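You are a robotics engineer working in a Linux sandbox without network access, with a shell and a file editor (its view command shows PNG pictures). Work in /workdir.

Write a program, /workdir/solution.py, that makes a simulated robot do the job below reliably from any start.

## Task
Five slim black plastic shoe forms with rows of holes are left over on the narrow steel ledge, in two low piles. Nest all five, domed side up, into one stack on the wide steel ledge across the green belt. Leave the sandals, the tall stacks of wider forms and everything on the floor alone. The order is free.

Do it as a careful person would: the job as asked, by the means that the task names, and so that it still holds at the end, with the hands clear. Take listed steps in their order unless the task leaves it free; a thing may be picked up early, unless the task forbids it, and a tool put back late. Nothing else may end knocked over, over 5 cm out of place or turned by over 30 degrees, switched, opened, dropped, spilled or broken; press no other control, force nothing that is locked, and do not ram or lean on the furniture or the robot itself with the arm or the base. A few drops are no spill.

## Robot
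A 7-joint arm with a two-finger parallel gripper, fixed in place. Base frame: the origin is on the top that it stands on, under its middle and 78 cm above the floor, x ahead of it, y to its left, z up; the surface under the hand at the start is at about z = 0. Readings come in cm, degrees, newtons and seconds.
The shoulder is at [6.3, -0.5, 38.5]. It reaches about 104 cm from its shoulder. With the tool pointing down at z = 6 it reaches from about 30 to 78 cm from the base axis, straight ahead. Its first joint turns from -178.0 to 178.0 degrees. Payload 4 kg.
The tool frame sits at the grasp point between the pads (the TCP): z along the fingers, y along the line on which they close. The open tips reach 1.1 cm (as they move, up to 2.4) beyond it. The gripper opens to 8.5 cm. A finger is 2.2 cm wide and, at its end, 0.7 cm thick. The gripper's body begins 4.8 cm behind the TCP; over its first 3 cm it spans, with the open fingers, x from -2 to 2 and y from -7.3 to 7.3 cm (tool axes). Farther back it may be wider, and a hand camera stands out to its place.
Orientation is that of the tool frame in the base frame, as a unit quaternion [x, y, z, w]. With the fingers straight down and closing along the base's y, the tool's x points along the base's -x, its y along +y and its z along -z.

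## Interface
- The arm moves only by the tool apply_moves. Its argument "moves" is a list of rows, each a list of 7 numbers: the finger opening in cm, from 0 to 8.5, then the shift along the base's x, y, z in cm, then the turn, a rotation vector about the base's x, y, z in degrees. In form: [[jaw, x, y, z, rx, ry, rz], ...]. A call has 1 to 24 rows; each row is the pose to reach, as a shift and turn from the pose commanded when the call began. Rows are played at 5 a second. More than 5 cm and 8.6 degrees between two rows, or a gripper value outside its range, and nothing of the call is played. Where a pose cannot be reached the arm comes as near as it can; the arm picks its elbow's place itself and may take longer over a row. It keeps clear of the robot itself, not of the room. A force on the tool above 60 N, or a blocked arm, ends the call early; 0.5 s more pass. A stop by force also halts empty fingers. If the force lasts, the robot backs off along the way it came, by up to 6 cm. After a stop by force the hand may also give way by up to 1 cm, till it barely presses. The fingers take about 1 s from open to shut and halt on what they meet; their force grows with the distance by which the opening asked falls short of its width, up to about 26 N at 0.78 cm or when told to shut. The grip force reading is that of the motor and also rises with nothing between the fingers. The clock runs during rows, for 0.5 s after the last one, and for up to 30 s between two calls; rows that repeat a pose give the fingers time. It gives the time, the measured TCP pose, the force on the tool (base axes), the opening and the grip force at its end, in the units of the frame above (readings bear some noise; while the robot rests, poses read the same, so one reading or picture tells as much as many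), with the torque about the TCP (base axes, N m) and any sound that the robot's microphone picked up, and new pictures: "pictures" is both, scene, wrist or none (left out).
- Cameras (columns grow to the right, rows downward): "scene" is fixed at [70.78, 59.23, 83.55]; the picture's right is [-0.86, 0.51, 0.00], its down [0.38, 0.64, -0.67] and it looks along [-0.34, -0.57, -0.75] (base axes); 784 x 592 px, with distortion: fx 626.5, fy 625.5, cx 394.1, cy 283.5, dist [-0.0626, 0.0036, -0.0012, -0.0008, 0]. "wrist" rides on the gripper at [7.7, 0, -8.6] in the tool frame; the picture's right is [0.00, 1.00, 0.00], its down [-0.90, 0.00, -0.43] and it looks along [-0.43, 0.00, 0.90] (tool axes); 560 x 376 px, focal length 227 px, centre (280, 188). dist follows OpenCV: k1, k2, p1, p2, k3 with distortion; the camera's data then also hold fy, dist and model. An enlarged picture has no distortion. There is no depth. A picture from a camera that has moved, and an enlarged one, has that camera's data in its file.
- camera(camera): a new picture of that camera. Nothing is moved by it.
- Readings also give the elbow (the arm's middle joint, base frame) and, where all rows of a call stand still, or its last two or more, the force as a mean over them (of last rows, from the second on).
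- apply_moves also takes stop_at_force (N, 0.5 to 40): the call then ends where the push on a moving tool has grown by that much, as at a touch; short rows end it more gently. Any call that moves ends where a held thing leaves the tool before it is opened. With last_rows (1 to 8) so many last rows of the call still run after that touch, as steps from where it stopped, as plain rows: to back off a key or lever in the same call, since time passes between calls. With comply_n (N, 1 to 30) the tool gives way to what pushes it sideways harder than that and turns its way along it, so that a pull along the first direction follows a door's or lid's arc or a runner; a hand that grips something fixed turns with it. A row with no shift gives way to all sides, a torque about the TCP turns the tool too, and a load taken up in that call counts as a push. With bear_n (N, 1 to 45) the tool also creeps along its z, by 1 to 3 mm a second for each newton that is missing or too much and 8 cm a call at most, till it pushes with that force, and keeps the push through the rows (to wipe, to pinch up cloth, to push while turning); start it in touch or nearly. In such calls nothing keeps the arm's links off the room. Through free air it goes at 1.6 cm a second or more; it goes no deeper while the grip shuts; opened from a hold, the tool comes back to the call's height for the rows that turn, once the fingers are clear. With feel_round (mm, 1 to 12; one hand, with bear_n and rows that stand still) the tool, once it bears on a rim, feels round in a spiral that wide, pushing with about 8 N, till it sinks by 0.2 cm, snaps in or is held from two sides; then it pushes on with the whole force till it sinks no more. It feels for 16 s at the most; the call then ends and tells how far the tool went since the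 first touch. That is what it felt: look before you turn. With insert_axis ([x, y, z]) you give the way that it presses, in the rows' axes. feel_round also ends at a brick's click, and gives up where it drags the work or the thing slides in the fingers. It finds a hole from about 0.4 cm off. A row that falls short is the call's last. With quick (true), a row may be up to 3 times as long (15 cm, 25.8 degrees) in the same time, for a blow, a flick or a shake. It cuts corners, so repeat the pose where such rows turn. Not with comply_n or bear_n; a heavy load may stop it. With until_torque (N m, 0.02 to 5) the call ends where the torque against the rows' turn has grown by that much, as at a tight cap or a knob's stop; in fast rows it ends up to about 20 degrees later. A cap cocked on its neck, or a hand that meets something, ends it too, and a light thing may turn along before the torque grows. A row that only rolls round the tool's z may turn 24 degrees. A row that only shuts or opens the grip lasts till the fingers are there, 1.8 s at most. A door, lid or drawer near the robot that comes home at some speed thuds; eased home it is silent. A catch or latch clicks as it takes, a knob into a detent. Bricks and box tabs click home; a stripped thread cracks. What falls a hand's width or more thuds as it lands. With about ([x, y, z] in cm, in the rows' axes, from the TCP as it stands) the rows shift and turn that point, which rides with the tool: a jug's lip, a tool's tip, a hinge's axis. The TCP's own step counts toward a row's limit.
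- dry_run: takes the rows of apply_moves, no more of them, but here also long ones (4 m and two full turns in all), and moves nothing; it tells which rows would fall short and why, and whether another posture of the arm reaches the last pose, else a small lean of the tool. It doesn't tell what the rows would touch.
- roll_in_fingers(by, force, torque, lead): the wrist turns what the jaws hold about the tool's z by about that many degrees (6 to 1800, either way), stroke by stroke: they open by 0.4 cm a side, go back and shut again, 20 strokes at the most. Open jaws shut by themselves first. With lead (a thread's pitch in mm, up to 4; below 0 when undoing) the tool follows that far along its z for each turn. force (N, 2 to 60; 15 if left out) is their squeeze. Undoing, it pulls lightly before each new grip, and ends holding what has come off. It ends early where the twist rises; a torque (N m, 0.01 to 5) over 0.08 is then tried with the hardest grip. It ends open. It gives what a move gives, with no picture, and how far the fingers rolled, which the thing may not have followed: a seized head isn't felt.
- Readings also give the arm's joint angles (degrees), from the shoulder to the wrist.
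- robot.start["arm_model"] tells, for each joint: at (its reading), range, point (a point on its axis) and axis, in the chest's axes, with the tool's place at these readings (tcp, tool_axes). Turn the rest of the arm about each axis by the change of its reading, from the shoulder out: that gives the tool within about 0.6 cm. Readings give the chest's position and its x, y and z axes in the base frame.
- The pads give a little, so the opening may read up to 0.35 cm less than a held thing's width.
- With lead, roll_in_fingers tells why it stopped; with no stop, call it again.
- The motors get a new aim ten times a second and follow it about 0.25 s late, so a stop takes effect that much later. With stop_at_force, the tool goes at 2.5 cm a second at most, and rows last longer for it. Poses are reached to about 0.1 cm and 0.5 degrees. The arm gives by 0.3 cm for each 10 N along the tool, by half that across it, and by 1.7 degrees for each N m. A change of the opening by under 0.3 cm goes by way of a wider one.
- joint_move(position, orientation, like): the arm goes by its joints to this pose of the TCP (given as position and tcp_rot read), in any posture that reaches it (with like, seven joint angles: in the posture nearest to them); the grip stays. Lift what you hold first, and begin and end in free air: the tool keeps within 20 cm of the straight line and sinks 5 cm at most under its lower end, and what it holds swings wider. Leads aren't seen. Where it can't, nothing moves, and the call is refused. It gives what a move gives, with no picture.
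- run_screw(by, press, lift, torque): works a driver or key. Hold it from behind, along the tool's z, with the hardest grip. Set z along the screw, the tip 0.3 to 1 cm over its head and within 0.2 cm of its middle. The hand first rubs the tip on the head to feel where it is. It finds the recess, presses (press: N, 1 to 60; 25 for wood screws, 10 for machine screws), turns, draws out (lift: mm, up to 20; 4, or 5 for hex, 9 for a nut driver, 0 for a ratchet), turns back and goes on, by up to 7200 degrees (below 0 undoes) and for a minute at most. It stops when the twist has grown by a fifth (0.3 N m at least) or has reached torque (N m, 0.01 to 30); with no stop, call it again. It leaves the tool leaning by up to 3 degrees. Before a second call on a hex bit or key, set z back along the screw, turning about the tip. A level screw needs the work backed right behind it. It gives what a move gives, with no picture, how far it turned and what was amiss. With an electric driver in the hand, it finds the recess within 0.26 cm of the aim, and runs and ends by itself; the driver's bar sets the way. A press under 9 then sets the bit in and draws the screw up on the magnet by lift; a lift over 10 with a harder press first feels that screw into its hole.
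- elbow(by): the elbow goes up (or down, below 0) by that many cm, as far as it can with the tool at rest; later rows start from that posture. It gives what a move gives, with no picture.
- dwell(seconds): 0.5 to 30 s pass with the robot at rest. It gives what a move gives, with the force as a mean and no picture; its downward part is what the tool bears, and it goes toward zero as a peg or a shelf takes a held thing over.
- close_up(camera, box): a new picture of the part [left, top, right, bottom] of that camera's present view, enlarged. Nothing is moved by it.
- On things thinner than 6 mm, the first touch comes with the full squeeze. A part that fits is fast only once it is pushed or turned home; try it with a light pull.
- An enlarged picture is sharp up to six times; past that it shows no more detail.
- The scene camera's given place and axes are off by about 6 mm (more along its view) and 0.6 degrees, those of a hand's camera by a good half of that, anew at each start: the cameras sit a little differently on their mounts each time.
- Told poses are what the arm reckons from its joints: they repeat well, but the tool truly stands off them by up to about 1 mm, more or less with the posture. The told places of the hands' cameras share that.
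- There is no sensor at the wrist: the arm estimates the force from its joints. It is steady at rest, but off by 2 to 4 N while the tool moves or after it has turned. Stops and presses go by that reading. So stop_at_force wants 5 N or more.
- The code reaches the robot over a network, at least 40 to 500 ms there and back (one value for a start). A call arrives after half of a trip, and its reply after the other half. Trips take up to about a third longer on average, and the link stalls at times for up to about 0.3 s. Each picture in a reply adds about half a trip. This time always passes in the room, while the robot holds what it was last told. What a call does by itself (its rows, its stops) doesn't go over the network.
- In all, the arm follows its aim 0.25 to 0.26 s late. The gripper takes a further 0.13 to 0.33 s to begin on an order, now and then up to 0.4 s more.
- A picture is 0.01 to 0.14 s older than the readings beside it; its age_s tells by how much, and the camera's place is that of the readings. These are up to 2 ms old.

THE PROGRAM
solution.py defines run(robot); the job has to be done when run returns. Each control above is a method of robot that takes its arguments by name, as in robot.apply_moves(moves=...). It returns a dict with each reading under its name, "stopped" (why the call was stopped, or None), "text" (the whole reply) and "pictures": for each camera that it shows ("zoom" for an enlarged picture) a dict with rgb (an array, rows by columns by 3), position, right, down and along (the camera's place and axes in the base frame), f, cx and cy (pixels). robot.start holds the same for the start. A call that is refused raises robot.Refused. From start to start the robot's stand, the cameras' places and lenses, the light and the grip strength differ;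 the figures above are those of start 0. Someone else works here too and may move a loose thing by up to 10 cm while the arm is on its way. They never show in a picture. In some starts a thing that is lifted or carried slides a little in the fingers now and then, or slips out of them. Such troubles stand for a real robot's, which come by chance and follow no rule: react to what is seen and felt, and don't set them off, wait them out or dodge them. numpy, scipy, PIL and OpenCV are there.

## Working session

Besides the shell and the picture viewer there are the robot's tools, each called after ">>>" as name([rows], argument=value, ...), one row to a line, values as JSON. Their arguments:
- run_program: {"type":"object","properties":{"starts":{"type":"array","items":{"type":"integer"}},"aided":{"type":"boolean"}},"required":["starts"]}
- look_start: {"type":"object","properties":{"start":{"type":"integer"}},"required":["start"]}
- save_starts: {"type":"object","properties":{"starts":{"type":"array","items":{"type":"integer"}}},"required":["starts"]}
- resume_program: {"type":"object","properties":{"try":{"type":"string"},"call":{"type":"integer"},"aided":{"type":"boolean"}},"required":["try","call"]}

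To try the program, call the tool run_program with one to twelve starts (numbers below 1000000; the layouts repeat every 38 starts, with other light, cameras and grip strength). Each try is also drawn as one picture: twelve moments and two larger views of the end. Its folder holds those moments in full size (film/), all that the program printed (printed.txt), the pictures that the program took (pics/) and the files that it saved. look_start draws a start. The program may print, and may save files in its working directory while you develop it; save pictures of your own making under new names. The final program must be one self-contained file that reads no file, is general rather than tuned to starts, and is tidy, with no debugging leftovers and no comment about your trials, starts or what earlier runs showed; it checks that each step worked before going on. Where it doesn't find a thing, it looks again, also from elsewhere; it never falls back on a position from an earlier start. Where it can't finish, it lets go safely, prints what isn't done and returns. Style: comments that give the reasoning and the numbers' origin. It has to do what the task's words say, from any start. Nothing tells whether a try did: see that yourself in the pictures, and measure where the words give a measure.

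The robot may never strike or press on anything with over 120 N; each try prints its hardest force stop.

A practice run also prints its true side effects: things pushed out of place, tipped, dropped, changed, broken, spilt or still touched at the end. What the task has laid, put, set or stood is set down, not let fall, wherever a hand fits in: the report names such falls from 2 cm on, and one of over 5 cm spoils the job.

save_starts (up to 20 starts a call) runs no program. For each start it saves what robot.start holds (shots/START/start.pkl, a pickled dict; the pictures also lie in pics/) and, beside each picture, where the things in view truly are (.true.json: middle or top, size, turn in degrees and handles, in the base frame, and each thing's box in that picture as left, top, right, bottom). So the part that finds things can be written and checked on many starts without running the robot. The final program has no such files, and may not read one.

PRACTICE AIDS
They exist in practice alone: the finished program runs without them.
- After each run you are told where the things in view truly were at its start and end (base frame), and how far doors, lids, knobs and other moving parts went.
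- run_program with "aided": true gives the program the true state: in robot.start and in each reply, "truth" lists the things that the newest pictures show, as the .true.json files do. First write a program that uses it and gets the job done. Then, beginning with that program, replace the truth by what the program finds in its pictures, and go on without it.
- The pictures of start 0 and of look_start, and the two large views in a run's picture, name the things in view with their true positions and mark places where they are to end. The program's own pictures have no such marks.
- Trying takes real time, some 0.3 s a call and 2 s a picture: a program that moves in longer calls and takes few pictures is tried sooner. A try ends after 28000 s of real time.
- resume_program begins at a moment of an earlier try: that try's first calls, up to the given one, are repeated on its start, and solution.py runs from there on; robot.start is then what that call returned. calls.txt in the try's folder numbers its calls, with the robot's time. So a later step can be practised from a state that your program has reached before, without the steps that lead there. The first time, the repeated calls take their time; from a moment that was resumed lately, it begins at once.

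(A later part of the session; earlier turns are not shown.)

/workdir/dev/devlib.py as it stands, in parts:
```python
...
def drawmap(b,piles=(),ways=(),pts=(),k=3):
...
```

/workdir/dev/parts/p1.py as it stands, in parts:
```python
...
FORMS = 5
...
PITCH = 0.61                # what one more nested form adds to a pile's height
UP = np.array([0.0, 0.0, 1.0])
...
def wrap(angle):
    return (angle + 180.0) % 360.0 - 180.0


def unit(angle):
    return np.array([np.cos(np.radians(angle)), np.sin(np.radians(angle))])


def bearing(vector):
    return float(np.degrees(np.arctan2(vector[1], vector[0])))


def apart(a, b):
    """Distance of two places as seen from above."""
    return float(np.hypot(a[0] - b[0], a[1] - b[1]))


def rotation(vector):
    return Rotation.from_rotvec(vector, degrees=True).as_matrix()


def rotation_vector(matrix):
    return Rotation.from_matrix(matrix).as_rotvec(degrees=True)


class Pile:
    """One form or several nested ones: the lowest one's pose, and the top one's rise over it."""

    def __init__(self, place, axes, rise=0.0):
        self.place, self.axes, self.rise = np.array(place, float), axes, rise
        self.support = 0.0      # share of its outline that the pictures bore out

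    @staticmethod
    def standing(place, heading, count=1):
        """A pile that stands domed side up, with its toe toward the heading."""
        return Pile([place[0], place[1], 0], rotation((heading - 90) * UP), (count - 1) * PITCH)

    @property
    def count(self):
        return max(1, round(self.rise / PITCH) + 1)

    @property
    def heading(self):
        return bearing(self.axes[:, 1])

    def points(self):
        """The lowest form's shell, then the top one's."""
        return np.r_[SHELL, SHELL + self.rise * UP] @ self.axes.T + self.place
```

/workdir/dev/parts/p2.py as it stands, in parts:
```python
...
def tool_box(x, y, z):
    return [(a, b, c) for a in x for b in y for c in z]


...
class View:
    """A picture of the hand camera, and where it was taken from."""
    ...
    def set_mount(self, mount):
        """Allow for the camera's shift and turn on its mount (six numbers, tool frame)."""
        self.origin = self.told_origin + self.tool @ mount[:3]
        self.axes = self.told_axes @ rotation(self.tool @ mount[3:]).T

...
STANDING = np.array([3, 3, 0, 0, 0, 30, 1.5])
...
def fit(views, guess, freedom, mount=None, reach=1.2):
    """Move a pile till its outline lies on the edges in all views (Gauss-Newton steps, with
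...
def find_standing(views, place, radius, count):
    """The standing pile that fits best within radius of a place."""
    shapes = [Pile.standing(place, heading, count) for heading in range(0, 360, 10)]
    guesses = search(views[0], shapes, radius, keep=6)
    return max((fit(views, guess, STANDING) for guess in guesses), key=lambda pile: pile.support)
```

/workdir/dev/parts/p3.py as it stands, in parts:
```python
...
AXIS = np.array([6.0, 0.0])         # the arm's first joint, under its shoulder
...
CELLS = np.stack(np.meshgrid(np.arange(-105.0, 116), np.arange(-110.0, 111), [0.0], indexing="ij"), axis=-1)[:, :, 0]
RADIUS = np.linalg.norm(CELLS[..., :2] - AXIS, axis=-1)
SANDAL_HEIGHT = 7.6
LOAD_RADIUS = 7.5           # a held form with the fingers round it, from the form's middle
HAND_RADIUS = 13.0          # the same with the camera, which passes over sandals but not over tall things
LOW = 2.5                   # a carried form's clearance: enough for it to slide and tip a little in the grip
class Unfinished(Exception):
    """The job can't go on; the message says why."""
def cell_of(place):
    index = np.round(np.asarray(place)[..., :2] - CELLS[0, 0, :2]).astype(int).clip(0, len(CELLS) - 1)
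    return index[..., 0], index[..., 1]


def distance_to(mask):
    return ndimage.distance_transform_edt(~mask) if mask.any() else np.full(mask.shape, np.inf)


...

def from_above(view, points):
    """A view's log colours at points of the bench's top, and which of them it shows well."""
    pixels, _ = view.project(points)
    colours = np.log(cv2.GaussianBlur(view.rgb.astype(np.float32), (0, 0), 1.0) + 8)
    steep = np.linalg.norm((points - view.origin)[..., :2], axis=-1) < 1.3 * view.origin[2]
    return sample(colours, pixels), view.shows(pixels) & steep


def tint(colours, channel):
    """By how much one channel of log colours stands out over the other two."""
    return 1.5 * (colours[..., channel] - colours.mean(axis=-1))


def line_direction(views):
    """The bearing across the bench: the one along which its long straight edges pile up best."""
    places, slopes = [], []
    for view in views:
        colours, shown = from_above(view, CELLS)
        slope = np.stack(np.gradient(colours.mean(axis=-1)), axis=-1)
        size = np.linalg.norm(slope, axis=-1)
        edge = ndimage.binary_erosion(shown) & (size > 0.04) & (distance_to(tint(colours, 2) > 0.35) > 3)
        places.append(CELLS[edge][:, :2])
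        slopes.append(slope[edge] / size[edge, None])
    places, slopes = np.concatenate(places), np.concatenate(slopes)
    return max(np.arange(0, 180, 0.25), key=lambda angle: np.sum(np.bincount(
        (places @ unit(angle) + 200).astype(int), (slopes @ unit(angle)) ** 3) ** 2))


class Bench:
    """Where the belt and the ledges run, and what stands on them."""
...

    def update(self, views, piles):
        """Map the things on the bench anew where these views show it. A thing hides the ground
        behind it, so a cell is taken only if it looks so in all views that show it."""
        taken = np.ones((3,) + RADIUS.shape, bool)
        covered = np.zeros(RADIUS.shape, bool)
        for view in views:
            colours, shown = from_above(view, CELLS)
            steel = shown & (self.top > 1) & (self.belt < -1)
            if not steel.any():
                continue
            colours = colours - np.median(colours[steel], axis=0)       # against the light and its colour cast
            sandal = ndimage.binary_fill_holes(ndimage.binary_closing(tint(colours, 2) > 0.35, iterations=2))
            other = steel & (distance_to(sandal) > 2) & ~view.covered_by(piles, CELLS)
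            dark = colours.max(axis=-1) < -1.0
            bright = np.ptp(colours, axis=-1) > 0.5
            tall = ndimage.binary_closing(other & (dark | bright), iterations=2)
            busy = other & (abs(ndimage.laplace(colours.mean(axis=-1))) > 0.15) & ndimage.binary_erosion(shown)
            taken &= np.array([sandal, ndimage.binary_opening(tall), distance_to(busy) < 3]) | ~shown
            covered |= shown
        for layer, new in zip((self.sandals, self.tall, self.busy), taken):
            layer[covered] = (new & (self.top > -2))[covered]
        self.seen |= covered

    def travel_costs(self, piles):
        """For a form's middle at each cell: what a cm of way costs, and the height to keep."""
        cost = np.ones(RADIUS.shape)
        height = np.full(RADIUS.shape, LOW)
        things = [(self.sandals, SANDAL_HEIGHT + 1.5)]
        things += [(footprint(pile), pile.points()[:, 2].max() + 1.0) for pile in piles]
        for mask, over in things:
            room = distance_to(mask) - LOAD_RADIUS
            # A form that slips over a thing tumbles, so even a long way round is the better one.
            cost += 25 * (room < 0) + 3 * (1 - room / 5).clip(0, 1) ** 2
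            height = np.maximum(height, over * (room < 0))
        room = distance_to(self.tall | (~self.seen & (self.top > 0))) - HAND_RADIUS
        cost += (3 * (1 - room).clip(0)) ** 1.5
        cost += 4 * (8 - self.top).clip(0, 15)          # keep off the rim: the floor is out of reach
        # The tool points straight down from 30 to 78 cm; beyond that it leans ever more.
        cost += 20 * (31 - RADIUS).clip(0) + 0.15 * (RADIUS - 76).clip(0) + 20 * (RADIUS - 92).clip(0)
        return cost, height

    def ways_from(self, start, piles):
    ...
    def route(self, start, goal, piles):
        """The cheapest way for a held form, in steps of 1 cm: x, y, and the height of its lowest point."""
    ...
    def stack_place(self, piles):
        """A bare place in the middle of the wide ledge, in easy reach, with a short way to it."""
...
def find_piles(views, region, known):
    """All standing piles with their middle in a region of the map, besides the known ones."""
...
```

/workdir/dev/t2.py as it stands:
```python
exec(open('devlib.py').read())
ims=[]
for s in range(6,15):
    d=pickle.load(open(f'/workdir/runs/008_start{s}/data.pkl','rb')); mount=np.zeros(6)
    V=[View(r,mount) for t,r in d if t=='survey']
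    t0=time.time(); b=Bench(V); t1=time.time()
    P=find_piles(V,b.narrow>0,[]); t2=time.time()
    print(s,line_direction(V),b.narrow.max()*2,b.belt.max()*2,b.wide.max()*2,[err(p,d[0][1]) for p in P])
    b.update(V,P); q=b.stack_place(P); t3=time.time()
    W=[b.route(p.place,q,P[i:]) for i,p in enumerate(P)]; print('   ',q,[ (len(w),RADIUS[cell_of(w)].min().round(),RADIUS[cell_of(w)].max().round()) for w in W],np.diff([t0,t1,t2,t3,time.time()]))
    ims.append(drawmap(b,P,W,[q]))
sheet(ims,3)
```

View /tmp/v/a.png

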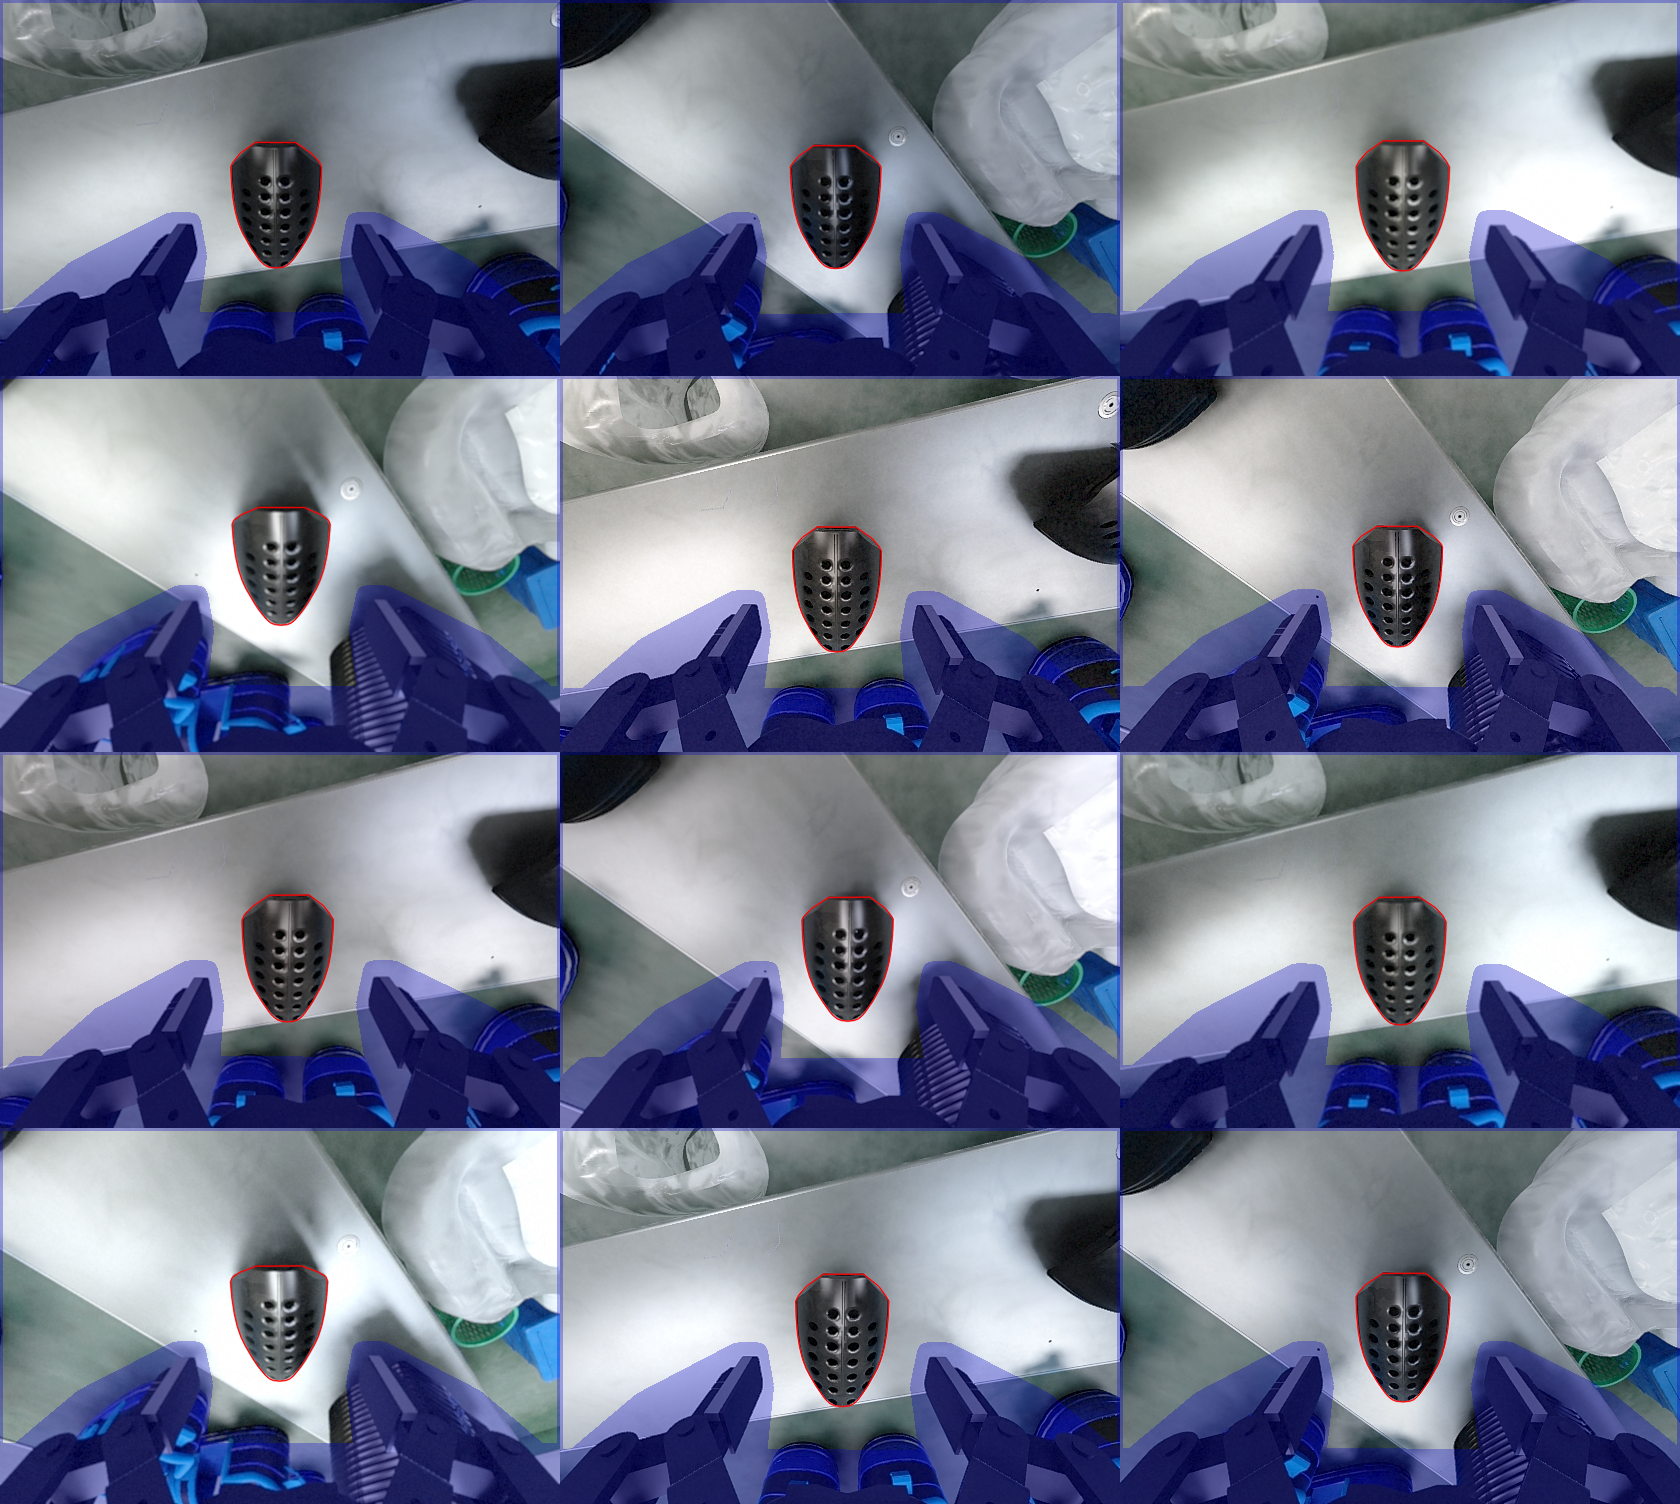

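```bash
cd /workdir/dev; python3 - <<'E'
s=open('t2.py').read()
s=s.replace("b.update(V,P); q=b.stack_place(P); t3=time.time()","b.update(V,P); t3=time.time()\n    try: q=b.stack_place(P)\n    except Unfinished as e: print(e); ims.append(drawmap(b,P)); continue")
open('t2.py','w').write(s)
E
python3 t2.py
```

```text
6 135.0 19.894444302728346 30.982756057296925 31.24264068711932 ['dx 0.16 dy -0.22 dyaw 0.8 n 1.56 sup 1.00', 'dx 0.17 dy -0.08 dyaw 0.1 n 3.07 sup 1.00']
    [43. 46.  0.] [(104, np.float64(56.0), np.float64(81.0)), (80, np.float64(59.0), np.float64(81.0))] [0.48 0.35 0.41 0.06]
7 135.0 20.41421356237313 30.32590180780455 31.448701447779314 ['dx -0.23 dy 0.07 dyaw -0.2 n 1.67 sup 0.96', 'dx -0.12 dy 0.34 dyaw 0.9 n 1.26 sup 0.93']
    [ 63. -18.   0.] [(79, np.float64(31.0), np.float64(60.0)), (98, np.float64(31.0), np.float64(77.0))] [0.37 0.25 0.33 0.06]
8 135.25 19.998308775946924 30.99928394324865 30.99917607805122 ['dx 0.09 dy 0.71 dyaw -0.3 n 2.19 sup 0.98', 'dx -0.61 dy 0.37 dyaw -0.1 n 3.06 sup 0.93']
no bare place on the wide ledge is in reach
9 135.0 20.308657865101438 30.603030380330033 30.828427124746227 ['dx -0.49 dy 0.28 dyaw 1.1 n 1.41 sup 1.00', 'dx -0.63 dy -0.20 dyaw 1.1 n 2.97 sup 1.00']
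    [34. 37.  0.] [(69, np.float64(35.0), np.float64(58.0)), (94, np.float64(46.0), np.float64(81.0))] [0.43 0.32 0.39 0.06]
10 135.0 20.000000000000036 30.67409819219551 31.448701447779314 ['dx 0.06 dy -0.19 dyaw 0.1 n 1.95 sup 0.97', 'dx -0.34 dy -0.14 dyaw 1.0 n 1.40 sup 0.95']
    [ 63. -18.   0.] [(78, np.float64(31.0), np.float64(60.0)), (98, np.float64(31.0), np.float64(77.0))] [0.37 0.25 0.33 0.06]
11 134.5 19.99863140035052 31.994405351876793 30.496531909229837 ['dx -1.00 dy 0.09 dyaw 0.4 n 2.44 sup 0.99', 'dx -0.46 dy -0.47 dyaw -0.3 n 3.40 sup 0.94']
    [34. 37.  0.] [(66, np.float64(40.0), np.float64(60.0)), (93, np.float64(46.0), np.float64(83.0))] [0.41 0.32 0.37 0.06]
12 135.0 19.894444302728346 31.017243942703132 31.343145750507656 ['dx 0.48 dy -0.54 dyaw -0.2 n 2.47 sup 1.00', 'dx 1.21 dy 0.13 dyaw -0.1 n 3.66 sup 1.00']
    [43. 47.  0.] [(103, np.float64(56.0), np.float64(81.0)), (79, np.float64(60.0), np.float64(81.0))] [0.37 0.32 0.34 0.06]
13 135.0 20.000000000000036 30.67409819219551 31.448701447779314 ['dx -0.23 dy -0.27 dyaw -0.3 n 3.76 sup 0.97', 'dx -0.42 dy 0.19 dyaw -0.0 n 2.18 sup 0.99']
    [ 59. -22.   0.] [(77, np.float64(32.0), np.float64(57.0)), (100, np.float64(32.0), np.float64(77.0))] [0.38 0.26 0.34 0.06]
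14 134.75 19.998308775946924 31.494722661031375 30.496717980861433 ['dx -1.56 dy -0.10 dyaw 0.2 n 2.22 sup 0.94', 'dx -0.38 dy -1.13 dyaw 0.7 n 3.15 sup 0.89']
    [34. 37.  0.] [(67, np.float64(40.0), np.float64(60.0)), (92, np.float64(46.0), np.float64(83.0))] [0.41 0.32 0.37 0.06]
```

View /tmp/v/a.png

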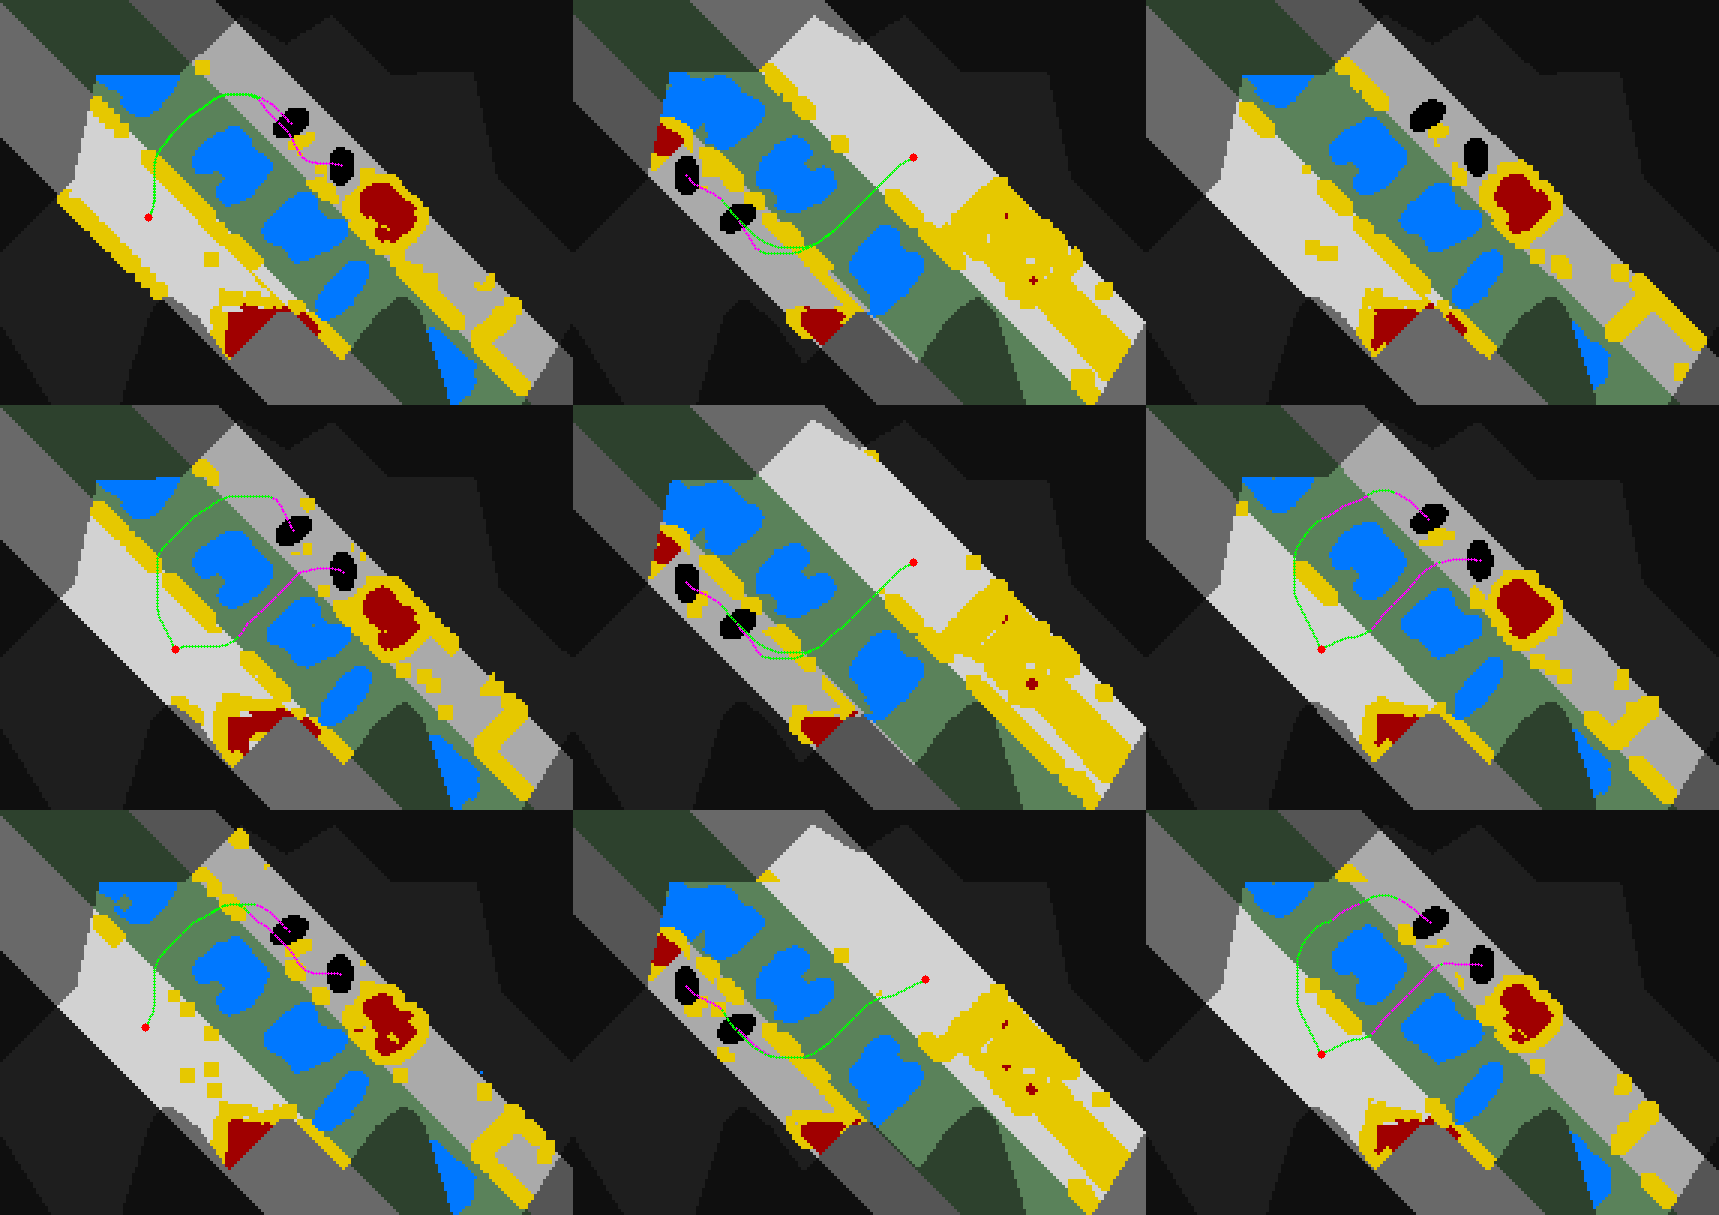

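```bash
cd /workdir/dev/parts; python3 - <<'E'
s=open('p3.py').read()
s=s.replace('''def from_above(view, points):
    """A view's log colours at points of the bench's top, and which of them it shows well."""''','''def from_above(view, points, slant=1.3):
    """A view's log colours at points of the bench's top, and which of them it shows, within
    a circle of slant times the camera's height."""''')
s=s.replace("< 1.3 * view.origin[2]","< slant * view.origin[2]")
s=s.replace("def update(self, views, piles):","def update(self, views, piles, slant=1.3):")
s=s.replace("""            colours, shown = from_above(view, CELLS)
            steel = shown & (self.top > 1) & (self.belt < -1)
""","""            colours, shown = from_above(view, CELLS, slant)
            steel = shown & (self.top > 1) & (self.belt < -1)
""")
s=s.replace("ndimage.binary_closing(tint(colours, 2) > 0.35, iterations=2))","ndimage.binary_closing(tint(colours, 2) > BLUE, iterations=2))")
s=s.replace("tint(colours, 2) > 0.35","tint(colours, 2) > BLUE")
s=s.replace("SANDAL_HEIGHT = 7.6\n","SANDAL_HEIGHT = 7.6\nBLUE = 0.5                  # a sandal's blue tint is 0.7 and more, that of steel and belt under 0.3\n")
s=s.replace("""            busy = other & (abs(ndimage.laplace(colours.mean(axis=-1))) > 0.15) & ndimage.binary_erosion(shown)
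            taken &= np.array([sandal, ndimage.binary_opening(tall), distance_to(busy) < 3]) | ~shown
""","""            # Bare steel is smooth. Many edges close together are a pale thing, such as a control box.
            edges = (abs(ndimage.laplace(colours.mean(axis=-1))) > 0.15) & ndimage.binary_erosion(other, iterations=2)
            busy = ndimage.uniform_filter(edges.astype(float), 7) > 0.2
            taken &= np.array([sandal, ndimage.binary_opening(tall), busy]) | ~shown
""")
s=s.replace("room = distance_to(self.tall | (~self.seen & (self.top > 0))) - HAND_RADIUS","room = distance_to(self.tall | self.busy | (~self.seen & (self.top > 0))) - HAND_RADIUS")
s=s.replace("cost += 25 * (room < 0)","cost += 40 * (room < 0)")
open('p3.py','w').write(s)
E
cat > p4.py <<'E'
# ---------------------------------------------------------------- the arm

SHOULDER = np.r_[AXIS, 38.5]
WRIST = 30.95               # from the wrist's centre to the TCP, by the arm's model
REACH = 72.0                # from the shoulder to the wrist's centre, with the elbow still a little bent
CAMERA = np.array([7.7, 0, -8.6])       # the hand camera's place in the tool frame
CAMERA_TILT = 25.5          # it looks toward the fingers by this much
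HIGH = 24.0                 # the empty hand travels at this height, well over the tall stacks (16 cm)
OPEN, SHUT = 8.5, 0.0
TOUCH = 6.0                 # the force reading errs by up to 4 N while the arm moves


def hand(heading, lean=(0, 0)):
    """Tool axes with the camera looking toward heading, and the fingers down but for a lean
    (a level vector, as long as its angle)."""
    return rotation([lean[1], -lean[0], 0]) @ rotation(heading * UP) @ np.diag([-1.0, 1, -1])


def heading_and_lean(axes):
    fingers = axes[:, 2]
    lean = np.degrees(np.arccos(np.clip(-fingers[2], -1, 1))) * unit(bearing(fingers))
    return bearing(-(rotation([-lean[1], lean[0], 0]) @ axes)[:, 0]), lean


def azimuth(place):
    return bearing(np.asarray(place)[:2] - AXIS)


def in_reach(place, axes):
    return np.linalg.norm(place - WRIST * axes[:, 2] - SHOULDER) <= REACH


def leaned(pivot, place, axes):
    """A tool pose, leaned outward about a pivot as far as the arm's reach asks for."""
    for angle in np.arange(0, 60, 0.5):
        turn = rotation(angle * np.r_[unit(azimuth(pivot) - 90), 0])
        pose = pivot + turn @ (place - pivot), turn @ axes
        if in_reach(*pose):
            return pose
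    raise Unfinished("a place is out of the arm's reach")


class Arm:
    """Moves to poses in the base frame; a pose is the TCP's place and the tool's axes."""

    def __init__(self, robot):
        self.robot, self.jaw = robot, OPEN
        self.take(robot.start)

    def take(self, reply):
        self.reply, self.width = reply, reply["gripper_width"]
        self.place = np.array(reply["position"], float)
        self.axes = Rotation.from_quat(reply["tcp_rot"]).as_matrix()

    @property
    def holding(self):
        # A form is over 5 cm wide wherever the fingers can hold it.
        return self.jaw == SHUT and self.width > 5 and "left the tool" not in (self.reply["stopped"] or "")

    def move(self, poses, step=4.0, picture=False, **options):
        """Go through the poses on straight lines. Tells whether it got there without a stop."""
        rows, (place, axes) = [], (self.place, self.axes)
        for next_place, next_axes in poses:
            shift, turn = next_place - place, rotation_vector(next_axes @ axes.T)
            count = int(max(1, np.ceil(np.linalg.norm(shift) / step), np.ceil(np.linalg.norm(turn) / 7.5)))
            rows += [(place + shift * t, rotation(turn * t) @ axes) for t in np.arange(1, count + 1) / count]
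            place, axes = next_place, next_axes
        if picture:
            rows.append(rows[-1])       # the arm lags, and a picture is older than its readings
        was_holding = self.holding
        while rows:
            # Each call's turns stay under 180 degrees, so their rotation vectors don't flip.
            part, rows = rows[:22], rows[22:]
            moves = [[self.jaw, *(place - self.place), *rotation_vector(axes @ self.axes.T)] for place, axes in part]
            if picture and not rows:
                options["pictures"] = "wrist"
            self.take(self.robot.apply_moves(moves=np.round(moves, 3).tolist(), **options))
            if self.reply["stopped"] or (was_holding and not self.holding):
                return False
        return True

    def feel(self, place, step=0.3):
        """Go slowly toward a place, up to the first touch. Tells whether there was one."""
        return not self.move([(place, self.axes)], step, stop_at_force=TOUCH)

    def fingers(self, jaw):
        self.jaw = jaw
        self.take(self.robot.apply_moves(moves=[[jaw, 0, 0, 0, 0, 0, 0]] * 3))

    def wrist_turn(self, place, axes):
        """By how much the heading has to change, the way round that spares the last joint its
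        end stop. That joint reads about 180 + heading - azimuth."""
        swing = wrap(azimuth(place - WRIST * axes[:, 2]) - azimuth(self.place - WRIST * self.axes[:, 2]))
        joint = self.reply["joint angles"][6]
        turn = heading_and_lean(axes)[0] - heading_and_lean(self.axes)[0]
        return wrap(joint + turn - swing) - joint + swing

    def travel(self, place, axes, picture=False):
        """Take the empty hand to a pose: up, round the arm's axis above all things, and down."""
        turn = self.wrist_turn(place, axes)
        poses = []
        if apart(place, self.place) > 3 or abs(turn) > 15:
            (heading, lean), end_lean = heading_and_lean(self.axes), heading_and_lean(axes)[1]
            first, last = (np.array([apart(p, AXIS), azimuth(p), max(p[2], HIGH)]) for p in (self.place, place))
            length = np.linalg.norm((last - first) * [1, np.radians(max(first[0], last[0])), 1])
            for t in np.linspace(0, 1, int(max(length / 3.7, np.hypot(turn, apart(lean, end_lean)) / 7)) + 2):
                radius, angle, z = first + (last - first) * t
                point = np.r_[AXIS + radius * unit(angle), z]
                poses.append(leaned(point, point, hand(heading + turn * t, lean + (end_lean - lean) * t)))
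        if not self.move(poses + [(place, axes)], picture=picture):
            raise Unfinished("the arm was stopped on its way: " + self.reply["stopped"])

    def raise_elbow(self):
        """The elbow drifts sideways over many moves; up high it is clear of everything."""
        out = unit(azimuth(self.place - WRIST * self.axes[:, 2]) + 90)
        if abs((np.array(self.reply["elbow"][:2]) - AXIS) @ out) > 12:
            self.take(self.robot.elbow(by=15))


E
cat > p5.py <<'E'
# ---------------------------------------------------------------- the job

# The grip, in the form's frame: at its widest part, with the finger tips just under its rim.
# Lower forms stay behind then, and the pads press on the rim, not on the sloping wall.
GRIP = np.array([0, -1.8, 1.05])
TIPS = np.array(tool_box((-1.1, 1.1), (-4.0, 4.0), (1.45,)))        # the finger tips' corners at that width
STAND_OFF = 7.0             # from this far back the whole pile shows between the open fingers
SURE = 0.8                  # a right fit has 0.9 of its outline on edges, a wrong one under 0.7


def grip_pose(pile):
    """The tool pose that takes a pile's top form: the fingers close across it, and come from
    as nearly above as the arm's reach allows."""
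    place = pile.place + pile.axes @ (GRIP + pile.rise * UP)
    choices = [pile.axes @ hand(90) @ rotation([0, pitch, 0]) for pitch in range(-50, 51)]
    for axes in sorted(choices, key=lambda axes: axes[2, 2]):
        raised = place - UP * min((place + TIPS @ axes.T)[:, 2].min(), 0)
        if in_reach(raised, axes) and in_reach(raised - STAND_OFF * axes[:, 2], axes):
            return raised, axes
    raise Unfinished("a form lies out of the arm's reach")


class Job:
    def __init__(self, robot):
        self.arm = Arm(robot)
        self.mount = np.zeros(6)
        self.piles = []         # all forms that are known and not in the hand
        self.bench = None
        self.spot = None        # where the stack is to stand

    # ------------------------------------------------------------ looking

    def look(self, place, axes):
        self.arm.travel(place, axes, picture=True)
        return View(self.arm.reply, self.mount)

    def look_at(self, target, distance, side=180, slant=10):
        """Look at a place with the camera that far from it and slanting by that much, toward
        the bearing that is side degrees round from the outward one."""
        target = np.r_[target[:2], 2.0]
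        heading = azimuth(target) + side
        axes = hand(heading, (slant - CAMERA_TILT) * unit(heading))
        sight = np.r_[np.sin(np.radians(slant)) * unit(heading), -np.cos(np.radians(slant))]
        place, axes = leaned(target, target - distance * sight - axes @ CAMERA, axes)
        place[2] = max(place[2], HIGH - 2)
        return self.look(*leaned(place, place, axes))

    def look_round(self, target):
        """Three views of a place: from above, and slanting from its right and from its left."""
        return [self.look_at(target, 32, side, slant) for side, slant in ((90, 40), (180, 10), (270, 40))]

    def sweep(self, azimuths):
        """Views from high up, in turn from nearer and from farther out."""
        rings = ((50, 15), (66, 25))
        return [self.look(np.r_[AXIS + radius * unit(angle), 48], hand(angle + 180, lean * unit(angle)))
                for k, angle in enumerate(azimuths) for radius, lean in [rings[k % 2]]]

    def survey(self):
        """Map the bench, find and count the piles, and choose the stack's place."""
        side = np.sign(azimuth(self.arm.place)) or 1
        views = self.sweep(side * np.linspace(50, -50, 5))
        self.bench = Bench(views)
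        found = find_piles(views, self.bench.narrow > -3, [])
        if len(found) < 2:
            views += self.sweep(side * np.linspace(-90, 90, 8))
            found = find_piles(views, self.bench.narrow > -3, [])
        if not found:
            raise Unfinished("no slim form is seen on the narrow ledge")
        for pile in found:
            self.measure(pile)
        for view in views:
            view.set_mount(self.mount)
        self.bench.update(views, found)
        self.spot = self.bench.stack_place(self.piles)

    def measure(self, pile):
        """Fit a pile from three sides, which also tells how the camera sits on its mount."""
        for _ in range(3):
            views = self.look_round(pile.place)
            pile = find_standing(views[::-1][:1], pile.place, 13, pile.count)
            mount = self.mount.copy()
            pile = fit(views, fit(views, pile, STANDING, mount), STANDING, mount, reach=0.6)
            # Each view on its own has to agree, or the pile was moved between them.
            if min(fit([view], pile, 0 * STANDING, reach=0.25).support for view in views) > 0.65:
                self.mount = mount
                self.piles.append(pile)
                return

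    def swap(self, old, new):
        self.piles = [pile for pile in self.piles if pile is not old] + ([new] if new else [])

    @property
    def stack(self):
        """The pile that stands at the chosen place, or as far from it as it may have been moved."""
        near = [pile for pile in self.piles if pile.stands and apart(pile.place, self.spot) < 12
                and self.bench.wide[cell_of(pile.place)] > 5]
        return max(near, key=lambda pile: (pile.count, -apart(pile.place, self.spot)), default=None)

    @property
    def missing(self):
        return FORMS - sum(pile.count for pile in self.piles)

    def close_look(self, pile):
        """Look at a pile from just over its grip, till it is where the hand expects it.
        Returns it as seen, or None if it isn't there."""
        for _ in range(4):
            place, axes = grip_pose(pile)
            view = self.look(place - STAND_OFF * axes[:, 2], axes)
            seen = fit([view], pile, STANDING)
            if seen.support < SURE:
                seen = find_standing([view], pile.place, 12, pile.count)
            if seen.support < SURE:
                return None
            self.swap(pile, seen)
            if abs(seen.points() - pile.points())[:, :2].max() < 0.5:
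                return seen
            pile = seen
        return None

    def sort_out(self, place):
        """Find out anew what lies round a place."""
        views = self.look_round(place)
        near = [pile for pile in self.piles if apart(pile.place, place) < 18]
        self.piles = [pile for pile in self.piles if pile not in near]
        region = (np.linalg.norm(CELLS[..., :2] - place[:2], axis=-1) < 22) & (self.bench.top > -2)
        for pile in find_piles(views, region, self.piles):
            pile = fit(views, pile, STANDING)
            if pile.support > SURE:
                self.piles.append(pile)

    # ------------------------------------------------------------ handling

    def pick(self, pile):
        """Grip a pile's top form. Returns its pose in the tool frame, or None."""
        arm = self.arm
        place, axes = grip_pose(pile)
        arm.move([(place - (STAND_OFF - 0.5) * axes[:, 2], axes)])
        if arm.feel(place, step=0.5):
            return None
        if pile.count == 1 and pile.stands:
            # Open tips reach 0.35 cm less far than gripping ones; the belt lies lower than the ledges.
            arm.feel(place - 1.2 * UP, step=0.15)
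            arm.move([(arm.place + 0.35 * UP, arm.axes)])
        arm.fingers(SHUT)
        if not 6.9 < arm.width < 7.7:       # the rim is 7.4 cm wide
            arm.fingers(OPEN)
            return None
        self.swap(pile, Pile(pile.place, pile.axes, pile.rise - PITCH) if pile.count > 1 else None)
        offset = arm.axes.T @ (pile.place + pile.rise * pile.axes[:, 2] - arm.place)
        return Pile(offset * [1, 0, 1], arm.axes.T @ pile.axes)

    def pose_with(self, held, form):
        """The tool pose that holds the form in a given pose."""
        axes = form.axes @ held.axes.T
        return form.place - axes @ held.place, axes

    def carry(self, held, goal):
        """Carry the held form to over a goal. Far out its toe points at the arm, so that it can
        be gripped again wherever it may come to lie."""
        arm = self.arm
        start = Pile(arm.place + arm.axes @ held.place, arm.axes @ held.axes)
        way = self.bench.route(start.place, goal.place, self.piles)
        first = arm.reply["joint angles"][6]
        first += wrap(start.heading - azimuth(start.place) - 180 - first)
        last = wrap(goal.heading - azimuth(goal.place) - 180)
        run = np.linspace(0, 1, len(way))
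        turning = min(25 / len(way), 0.5)       # each of the two turns takes 25 cm of the way
        sides = first * (1 - run / turning).clip(0) + last * (1 - (1 - run) / turning).clip(0)
        poses = [(arm.place + UP * max(way[0, 2] - start.points()[:, 2].min(), 0), arm.axes)]
        for k in [*range(2, len(way) - 1, 2), len(way) - 1]:
            form = Pile.standing(way[k], azimuth(way[k]) + 180 + sides[k])
            form.place[2] = way[k, 2]
            place, axes = leaned(form.place, *self.pose_with(held, form))
            lowest = (place + held.points() @ axes.T)[:, 2].min()
            poses.append((place + UP * (way[k, 2] - lowest), axes))
        return arm.move(poses, step=3)

    def nest(self, held, stack):
        """Bring the held form over the stack from its toe, open rear first: that way it passes
        2 cm over its seat and needn't be lifted over the dome."""
        def over(ahead, height):
            return self.pose_with(held, Pile(stack.place + stack.axes @ [0, ahead, stack.rise + PITCH + height], stack.axes))
        if not self.arm.move([over(14, 2), over(10, 2)], step=2, picture=True):
            return False
        return self.arm.move([over(0, 2)], step=2)

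    def set_down(self):
        """Lower the held form till it bears on something, and let go."""
        arm = self.arm
        arm.feel(arm.place - UP * (arm.place[2] - 0.5))
        arm.fingers(OPEN)

    def move_one(self):
        """Take one form to the stack, and see what came of it."""
        arm, stack = self.arm, self.stack
        goal = (Pile.standing(self.spot, azimuth(self.spot) + 180) if stack is None
                else Pile(stack.place + 14 * stack.axes[:, 1], stack.axes))
        total = self.bench.ways_from(goal.place, self.piles)[0]
        pile = min((pile for pile in self.piles if pile is not stack), key=lambda pile: total[cell_of(pile.place)])
        # Things may have been moved: see the place where the way crosses the belt, and the pile's.
        way = self.bench.route(pile.place, goal.place, [other for other in self.piles if other is not pile])
        crossing = way[np.argmax(self.bench.belt[cell_of(way)])]
        views = [self.look_at(place, 45, slant=0) for place in (crossing, pile.place)]
        arm.raise_elbow()
        self.bench.update(views, self.piles, slant=0.6)
        place = pile.place
        pile = self.close_look(pile)
        held = pile and self.pick(pile)
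        if not held:
            return self.sort_out(place)
        if not (self.carry(held, goal) and (stack is None or self.nest(held, stack))):
            place = arm.place
            if arm.holding:
                self.set_down()
            else:
                arm.fingers(OPEN)
            return self.sort_out(place)
        self.set_down()
        grown = goal if stack is None else Pile(stack.place, stack.axes, stack.rise + PITCH)
        self.swap(stack, grown)
        seen = self.close_look(grown)
        if seen is None or seen.count != grown.count:
            self.sort_out(grown.place)

    def work(self):
        self.survey()
        for _ in range(4 * FORMS):
            if all(pile is self.stack for pile in self.piles):
                break
            self.move_one()
        if self.stack is None or self.stack.count < FORMS:
            raise Unfinished("not all five forms are in the stack")
        self.sort_out(self.stack.place)


def run(robot):
    job = Job(robot)
    try:
        job.work()
        print("Done: five forms are nested on the wide ledge.")
    except Unfinished as reason:
        print("Not done:", reason)
E
python3 - <<'E'
s=open('p1.py').read()
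s=s.replace('''    @property
    def heading(self):''','''    @property
    def stands(self):
        return self.axes[2, 2] > 0.999 and self.place[2] < 0.1

    @property
    def heading(self):''')
open('p1.py','w').write(s)
E
cat > devtail.py <<'E'


# ---- development only
import pickle, traceback, time
_LOG = []; _REC = []
def _slim(r): return [t for t in r.get('truth') or [] if t['name'].startswith('slim')]
def _d(p):
    if isinstance(p, Pile): return 'P(%.1f,%.1f,%.1f h%.0f t%.0f n%.2f s%.2f)' % (*p.place, p.heading, np.degrees(np.arccos(np.clip(p.axes[2,2],-1,1))), p.rise/PITCH+1, p.support)
    if isinstance(p, (list, tuple)): return '[' + ' '.join(_d(q) for q in p) + ']'
    if isinstance(p, np.ndarray): return str(p.round(1).tolist()) if p.size < 7 else 'arr'
    if isinstance(p, View): return 'view'
    return str(p)
class _Proxy:
    def __init__(s, robot): s.r = robot; s.start = robot.start; s.Refused = robot.Refused; s.n = 0
    def __getattr__(s, name):
        def call(**k):
            r = getattr(s.r, name)(**k); s.n += 1
            q = dict(r); q['pictures'] = {c: dict(p, rgb=cv2.imencode('.png', p['rgb'])[1]) for c, p in (r.get('pictures') or {}).items()}
            _REC.append((name, k, q))
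            if 'position' in r:
                _LOG.append('      #%d %s%s t%.1f p%s w%.2f f%s J7 %.0f el%s %s%s %s' % (s.n, name[:5], len(k.get('moves', [])), r['clock'], r['position'], r['gripper_width'], r['contact_force'], r['joint angles'][6], np.round(r['elbow']).tolist(), 'PIC ' if r.get('pictures') else '', (r['stopped'] or '')[:70],
                    ' '.join('(%.1f,%.1f,%.1f y%.0f t%.0f)' % (*t['centre'], t['yaw'], t['tilt']) for t in _slim(r)) if r.get('pictures') else ''))
            return r
        return call
def _trace(name):
    f = getattr(Job, name)
    def g(self, *a, **k):
        _LOG.append('> %s %s' % (name, _d(a)))
        out = f(self, *a, **k)
        _LOG.append('< %s %s | %s' % (name, _d(out), _d(self.piles)) + (' mount ' + str(self.mount.round(2)) if name == 'measure' else ''))
        _COUNT[name] = _COUNT.get(name, 0) + 1
        return out
    setattr(Job, name, g)
_COUNT = {}
for _n in [n for n, f in vars(Job).items() if callable(f) and n not in ('__init__', 'look', 'look_at', 'look_round', 'sweep', 'pose_with', 'swap', 'work')]: _trace(_n)
_run = run
def run(robot):
    p = _Proxy(robot)
    try: _run(p)
    except Exception: _LOG.append(traceback.format_exc()); print(traceback.format_exc()[-500:])
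    print('calls', p.n, {k: v for k, v in _COUNT.items() if k in ('pick', 'sort_out')}, 'lost', sum('left the tool' in (r.get('stopped') or '') for _, _, r in _REC))
    open('log.txt', 'w').write('\n'.join(_LOG) + '\n'); pickle.dump(_REC, open('rec.pkl', 'wb'))
E
cd ..; cat > build.sh <<'E'
#!/bin/bash
cd /workdir/dev/parts
cat p1.py p2.py p3.py p4.py p5.py > /workdir/solution.py
[ "$1" = final ] || cat $2 devtail.py >> /workdir/solution.py
python3 -c "import ast;ast.parse(open('/workdir/solution.py').read())"; wc -l /workdir/solution.py
E
chmod +x build.sh; ./build.sh; python3 t2.py | grep -v dx
```

```text
884 /workdir/solution.py
    [43. 46.  0.] [(104, np.float64(56.0), np.float64(81.0)), (80, np.float64(59.0), np.float64(81.0))] [0.52 0.39 0.47 0.08]
    [ 63. -18.   0.] [(79, np.float64(31.0), np.float64(60.0)), (100, np.float64(32.0), np.float64(77.0))] [0.43 0.28 0.38 0.08]
    [36. 39.  0.] [(67, np.float64(40.0), np.float64(59.0)), (89, np.float64(49.0), np.float64(82.0))] [0.46 0.4  0.42 0.07]
    [44. 46.  0.] [(104, np.float64(56.0), np.float64(81.0)), (83, np.float64(60.0), np.float64(81.0))] [0.48 0.36 0.44 0.07]
    [ 63. -18.   0.] [(78, np.float64(31.0), np.float64(60.0)), (98, np.float64(31.0), np.float64(77.0))] [0.42 0.28 0.38 0.08]
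    [36. 39.  0.] [(68, np.float64(40.0), np.float64(61.0)), (89, np.float64(49.0), np.float64(83.0))] [0.48 0.37 0.44 0.07]
    [43. 47.  0.] [(104, np.float64(57.0), np.float64(81.0)), (79, np.float64(60.0), np.float64(81.0))] [0.47 0.41 0.41 0.08]
    [ 63. -18.   0.] [(75, np.float64(32.0), np.float64(60.0)), (100, np.float64(32.0), np.float64(77.0))] [0.45 0.3  0.4  0.08]
    [36. 39.  0.] [(69, np.float64(39.0), np.float64(61.0)), (89, np.float64(49.0), np.float64(82.0))] [0.5  0.37 0.43 0.08]
```

>>> run_program(starts=[1,3], aided=true)

```text
start 1: the program ran to its end; ended at 308 s after 91 calls; force stops 0; side effects: none; picture: runs/009_start1/film.png
truly, at the start (base frame, cm): slim shoe form middle [42.6, 40.6, 3.6], turned -147.0 degrees; wide steel ledge top [111.4, 30.1, 0.0], turned -135.0 degrees; slim shoe form middle [42.6, 40.6, 2.9], turned -147.0 degrees; slim shoe form middle [42.6, 40.5, 2.3], turned -147.0 degrees; slim shoe form middle [56.6, 57.4, 3.0], turned -88.0 degrees; slim shoe form middle [56.6, 57.4, 2.3], turned -88.0 degrees
truly, at the end (base frame, cm): slim shoe form middle [63.6, -18.1, 2.3], turned 73.0 degrees; wide steel ledge top [111.4, 30.1, 0.0], turned -135.0 degrees; slim shoe form middle [63.6, -18.1, 2.9], turned 73.0 degrees; slim shoe form middle [63.6, -18.1, 3.5], turned 73.0 degrees; slim shoe form middle [63.6, -18.1, 4.1], turned 73.0 degrees; slim shoe form middle [63.7, -18.2, 4.7], turned 73.0 degrees; sandal strap middle [52.1, 16.5, 5.7], turned to -0.0 degrees (shut 0.0, open 125.0); sandal middle [51.3, 18.4, 3.5], turned -152.0 degrees; sandal strap middle [61.9, 24.8, 5.7], turned to -0.0 degrees (shut 0.0, open 125.0); sandal strap middle [32.3, -5.2, 5.7], turned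 to -0.0 degrees (shut 0.0, open 125.0); sandal middle [60.4, 26.0, 3.5], turned -137.0 degrees; sandal middle [30.6, -4.2, 3.5], turned -131.0 degrees; emergency stop middle [44.8, -44.9, 10.0], slid to 0.0 (shut 0.0, open 0.8)
truly, parts that move: sandal strap turns from 0 (shut) to 125 (open) degrees: -0 at the start, -0 to -0 on the way, -0 at the end; sandal strap turns from 0 (shut) to 125 (open) degrees: -0 at the start, -0 to -0 on the way, -0 at the end; emergency stop slides from 0 (shut) to 8 (open) mm: 0 at the start, 0 to 0 on the way, 0 at the end; direction switch turns from 0 (shut) to 90 (open) degrees: 0 at the start, 0 to 0 on the way, 0 at the end; speed dial turns from 0 (shut) to 100 (open) degrees: 50 at the start, 50 to 50 on the way, 50 at the end; stop button slides from 0 (shut) to 5 (open) mm: -0 at the start, -0 to -0 on the way, -0 at the end; main switch turns from 0 (shut) to 90 (open) degrees: 90 at the start, 90 to 90 on the way, 90 at the end; sandal strap turns from 0 (shut) to 125 (open) degrees: -0 at the start, -0 to -0 on the way, -0 at the end
Done: five forms are nested on the wide ledge.
calls 91 {'pick': 5, 'sort_out': 2} lost 0

start 3: the program ran to its end; ended at 302 s after 91 calls; force stops 0; side effects: none; picture: runs/009_start3/film.png
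truly, at the start (base frame, cm): slim shoe form middle [74.1, -1.7, 3.6], turned 33.0 degrees; slim shoe form middle [74.1, -1.7, 2.9], turned 33.0 degrees; slim shoe form middle [74.0, -1.7, 2.3], turned 33.0 degrees; slim shoe form middle [60.1, -18.5, 3.0], turned 92.0 degrees; slim shoe form middle [60.0, -18.5, 2.3], turned 92.0 degrees; sandal strap middle [54.7, 14.1, 5.7], turned to -0.0 degrees (shut 0.0, open 125.0); sandal strap middle [64.6, 22.4, 5.7], turned to -0.0 degrees (shut 0.0, open 125.0); sandal middle [56.3, 12.9, 3.5], turned 43.0 degrees; sandal middle [65.3, 20.5, 3.5], turned 28.0 degrees
truly, at the end (base frame, cm): slim shoe form middle [43.2, 46.7, 2.3], turned 143.0 degrees; slim shoe form middle [43.0, 46.5, 2.9], turned 143.0 degrees; slim shoe form middle [42.9, 46.4, 3.5], turned 143.0 degrees; slim shoe form middle [43.0, 46.5, 4.1], turned 143.0 degrees; slim shoe form middle [43.0, 46.5, 4.7], turned 143.0 degrees
truly, parts that move: sandal strap turns from 0 (shut) to 125 (open) degrees: -0 at the start, -0 to -0 on the way, -0 at the end; sandal strap turns from 0 (shut) to 125 (open) degrees: -0 at the start, -0 to -0 on the way, -0 at the end; sandal strap turns from 0 (shut) to 125 (open) degrees: -0 at the start, -0 to -0 on the way, -0 at the end; sandal strap turns from 0 (shut) to 125 (open) degrees: -0 at the start, -0 to -0 on the way, -0 at the end; sandal strap turns from 0 (shut) to 125 (open) degrees: -0 at the start, -0 to -0 on the way, -0 at the end; sandal strap turns from 0 (shut) to 125 (open) degrees: -0 at the start, -0 to -0 on the way, -0 at the end; sandal strap turns from 0 (shut) to 125 (open) degrees: -0 at the start, -0 to -0 on the way, -0 at the end; direction switch turns from 0 (shut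) to 90 (open) degrees: 0 at the start, 0 to 0 on the way, 0 at the end
Done: five forms are nested on the wide ledge.
calls 91 {'pick': 5, 'sort_out': 1} lost 0
```

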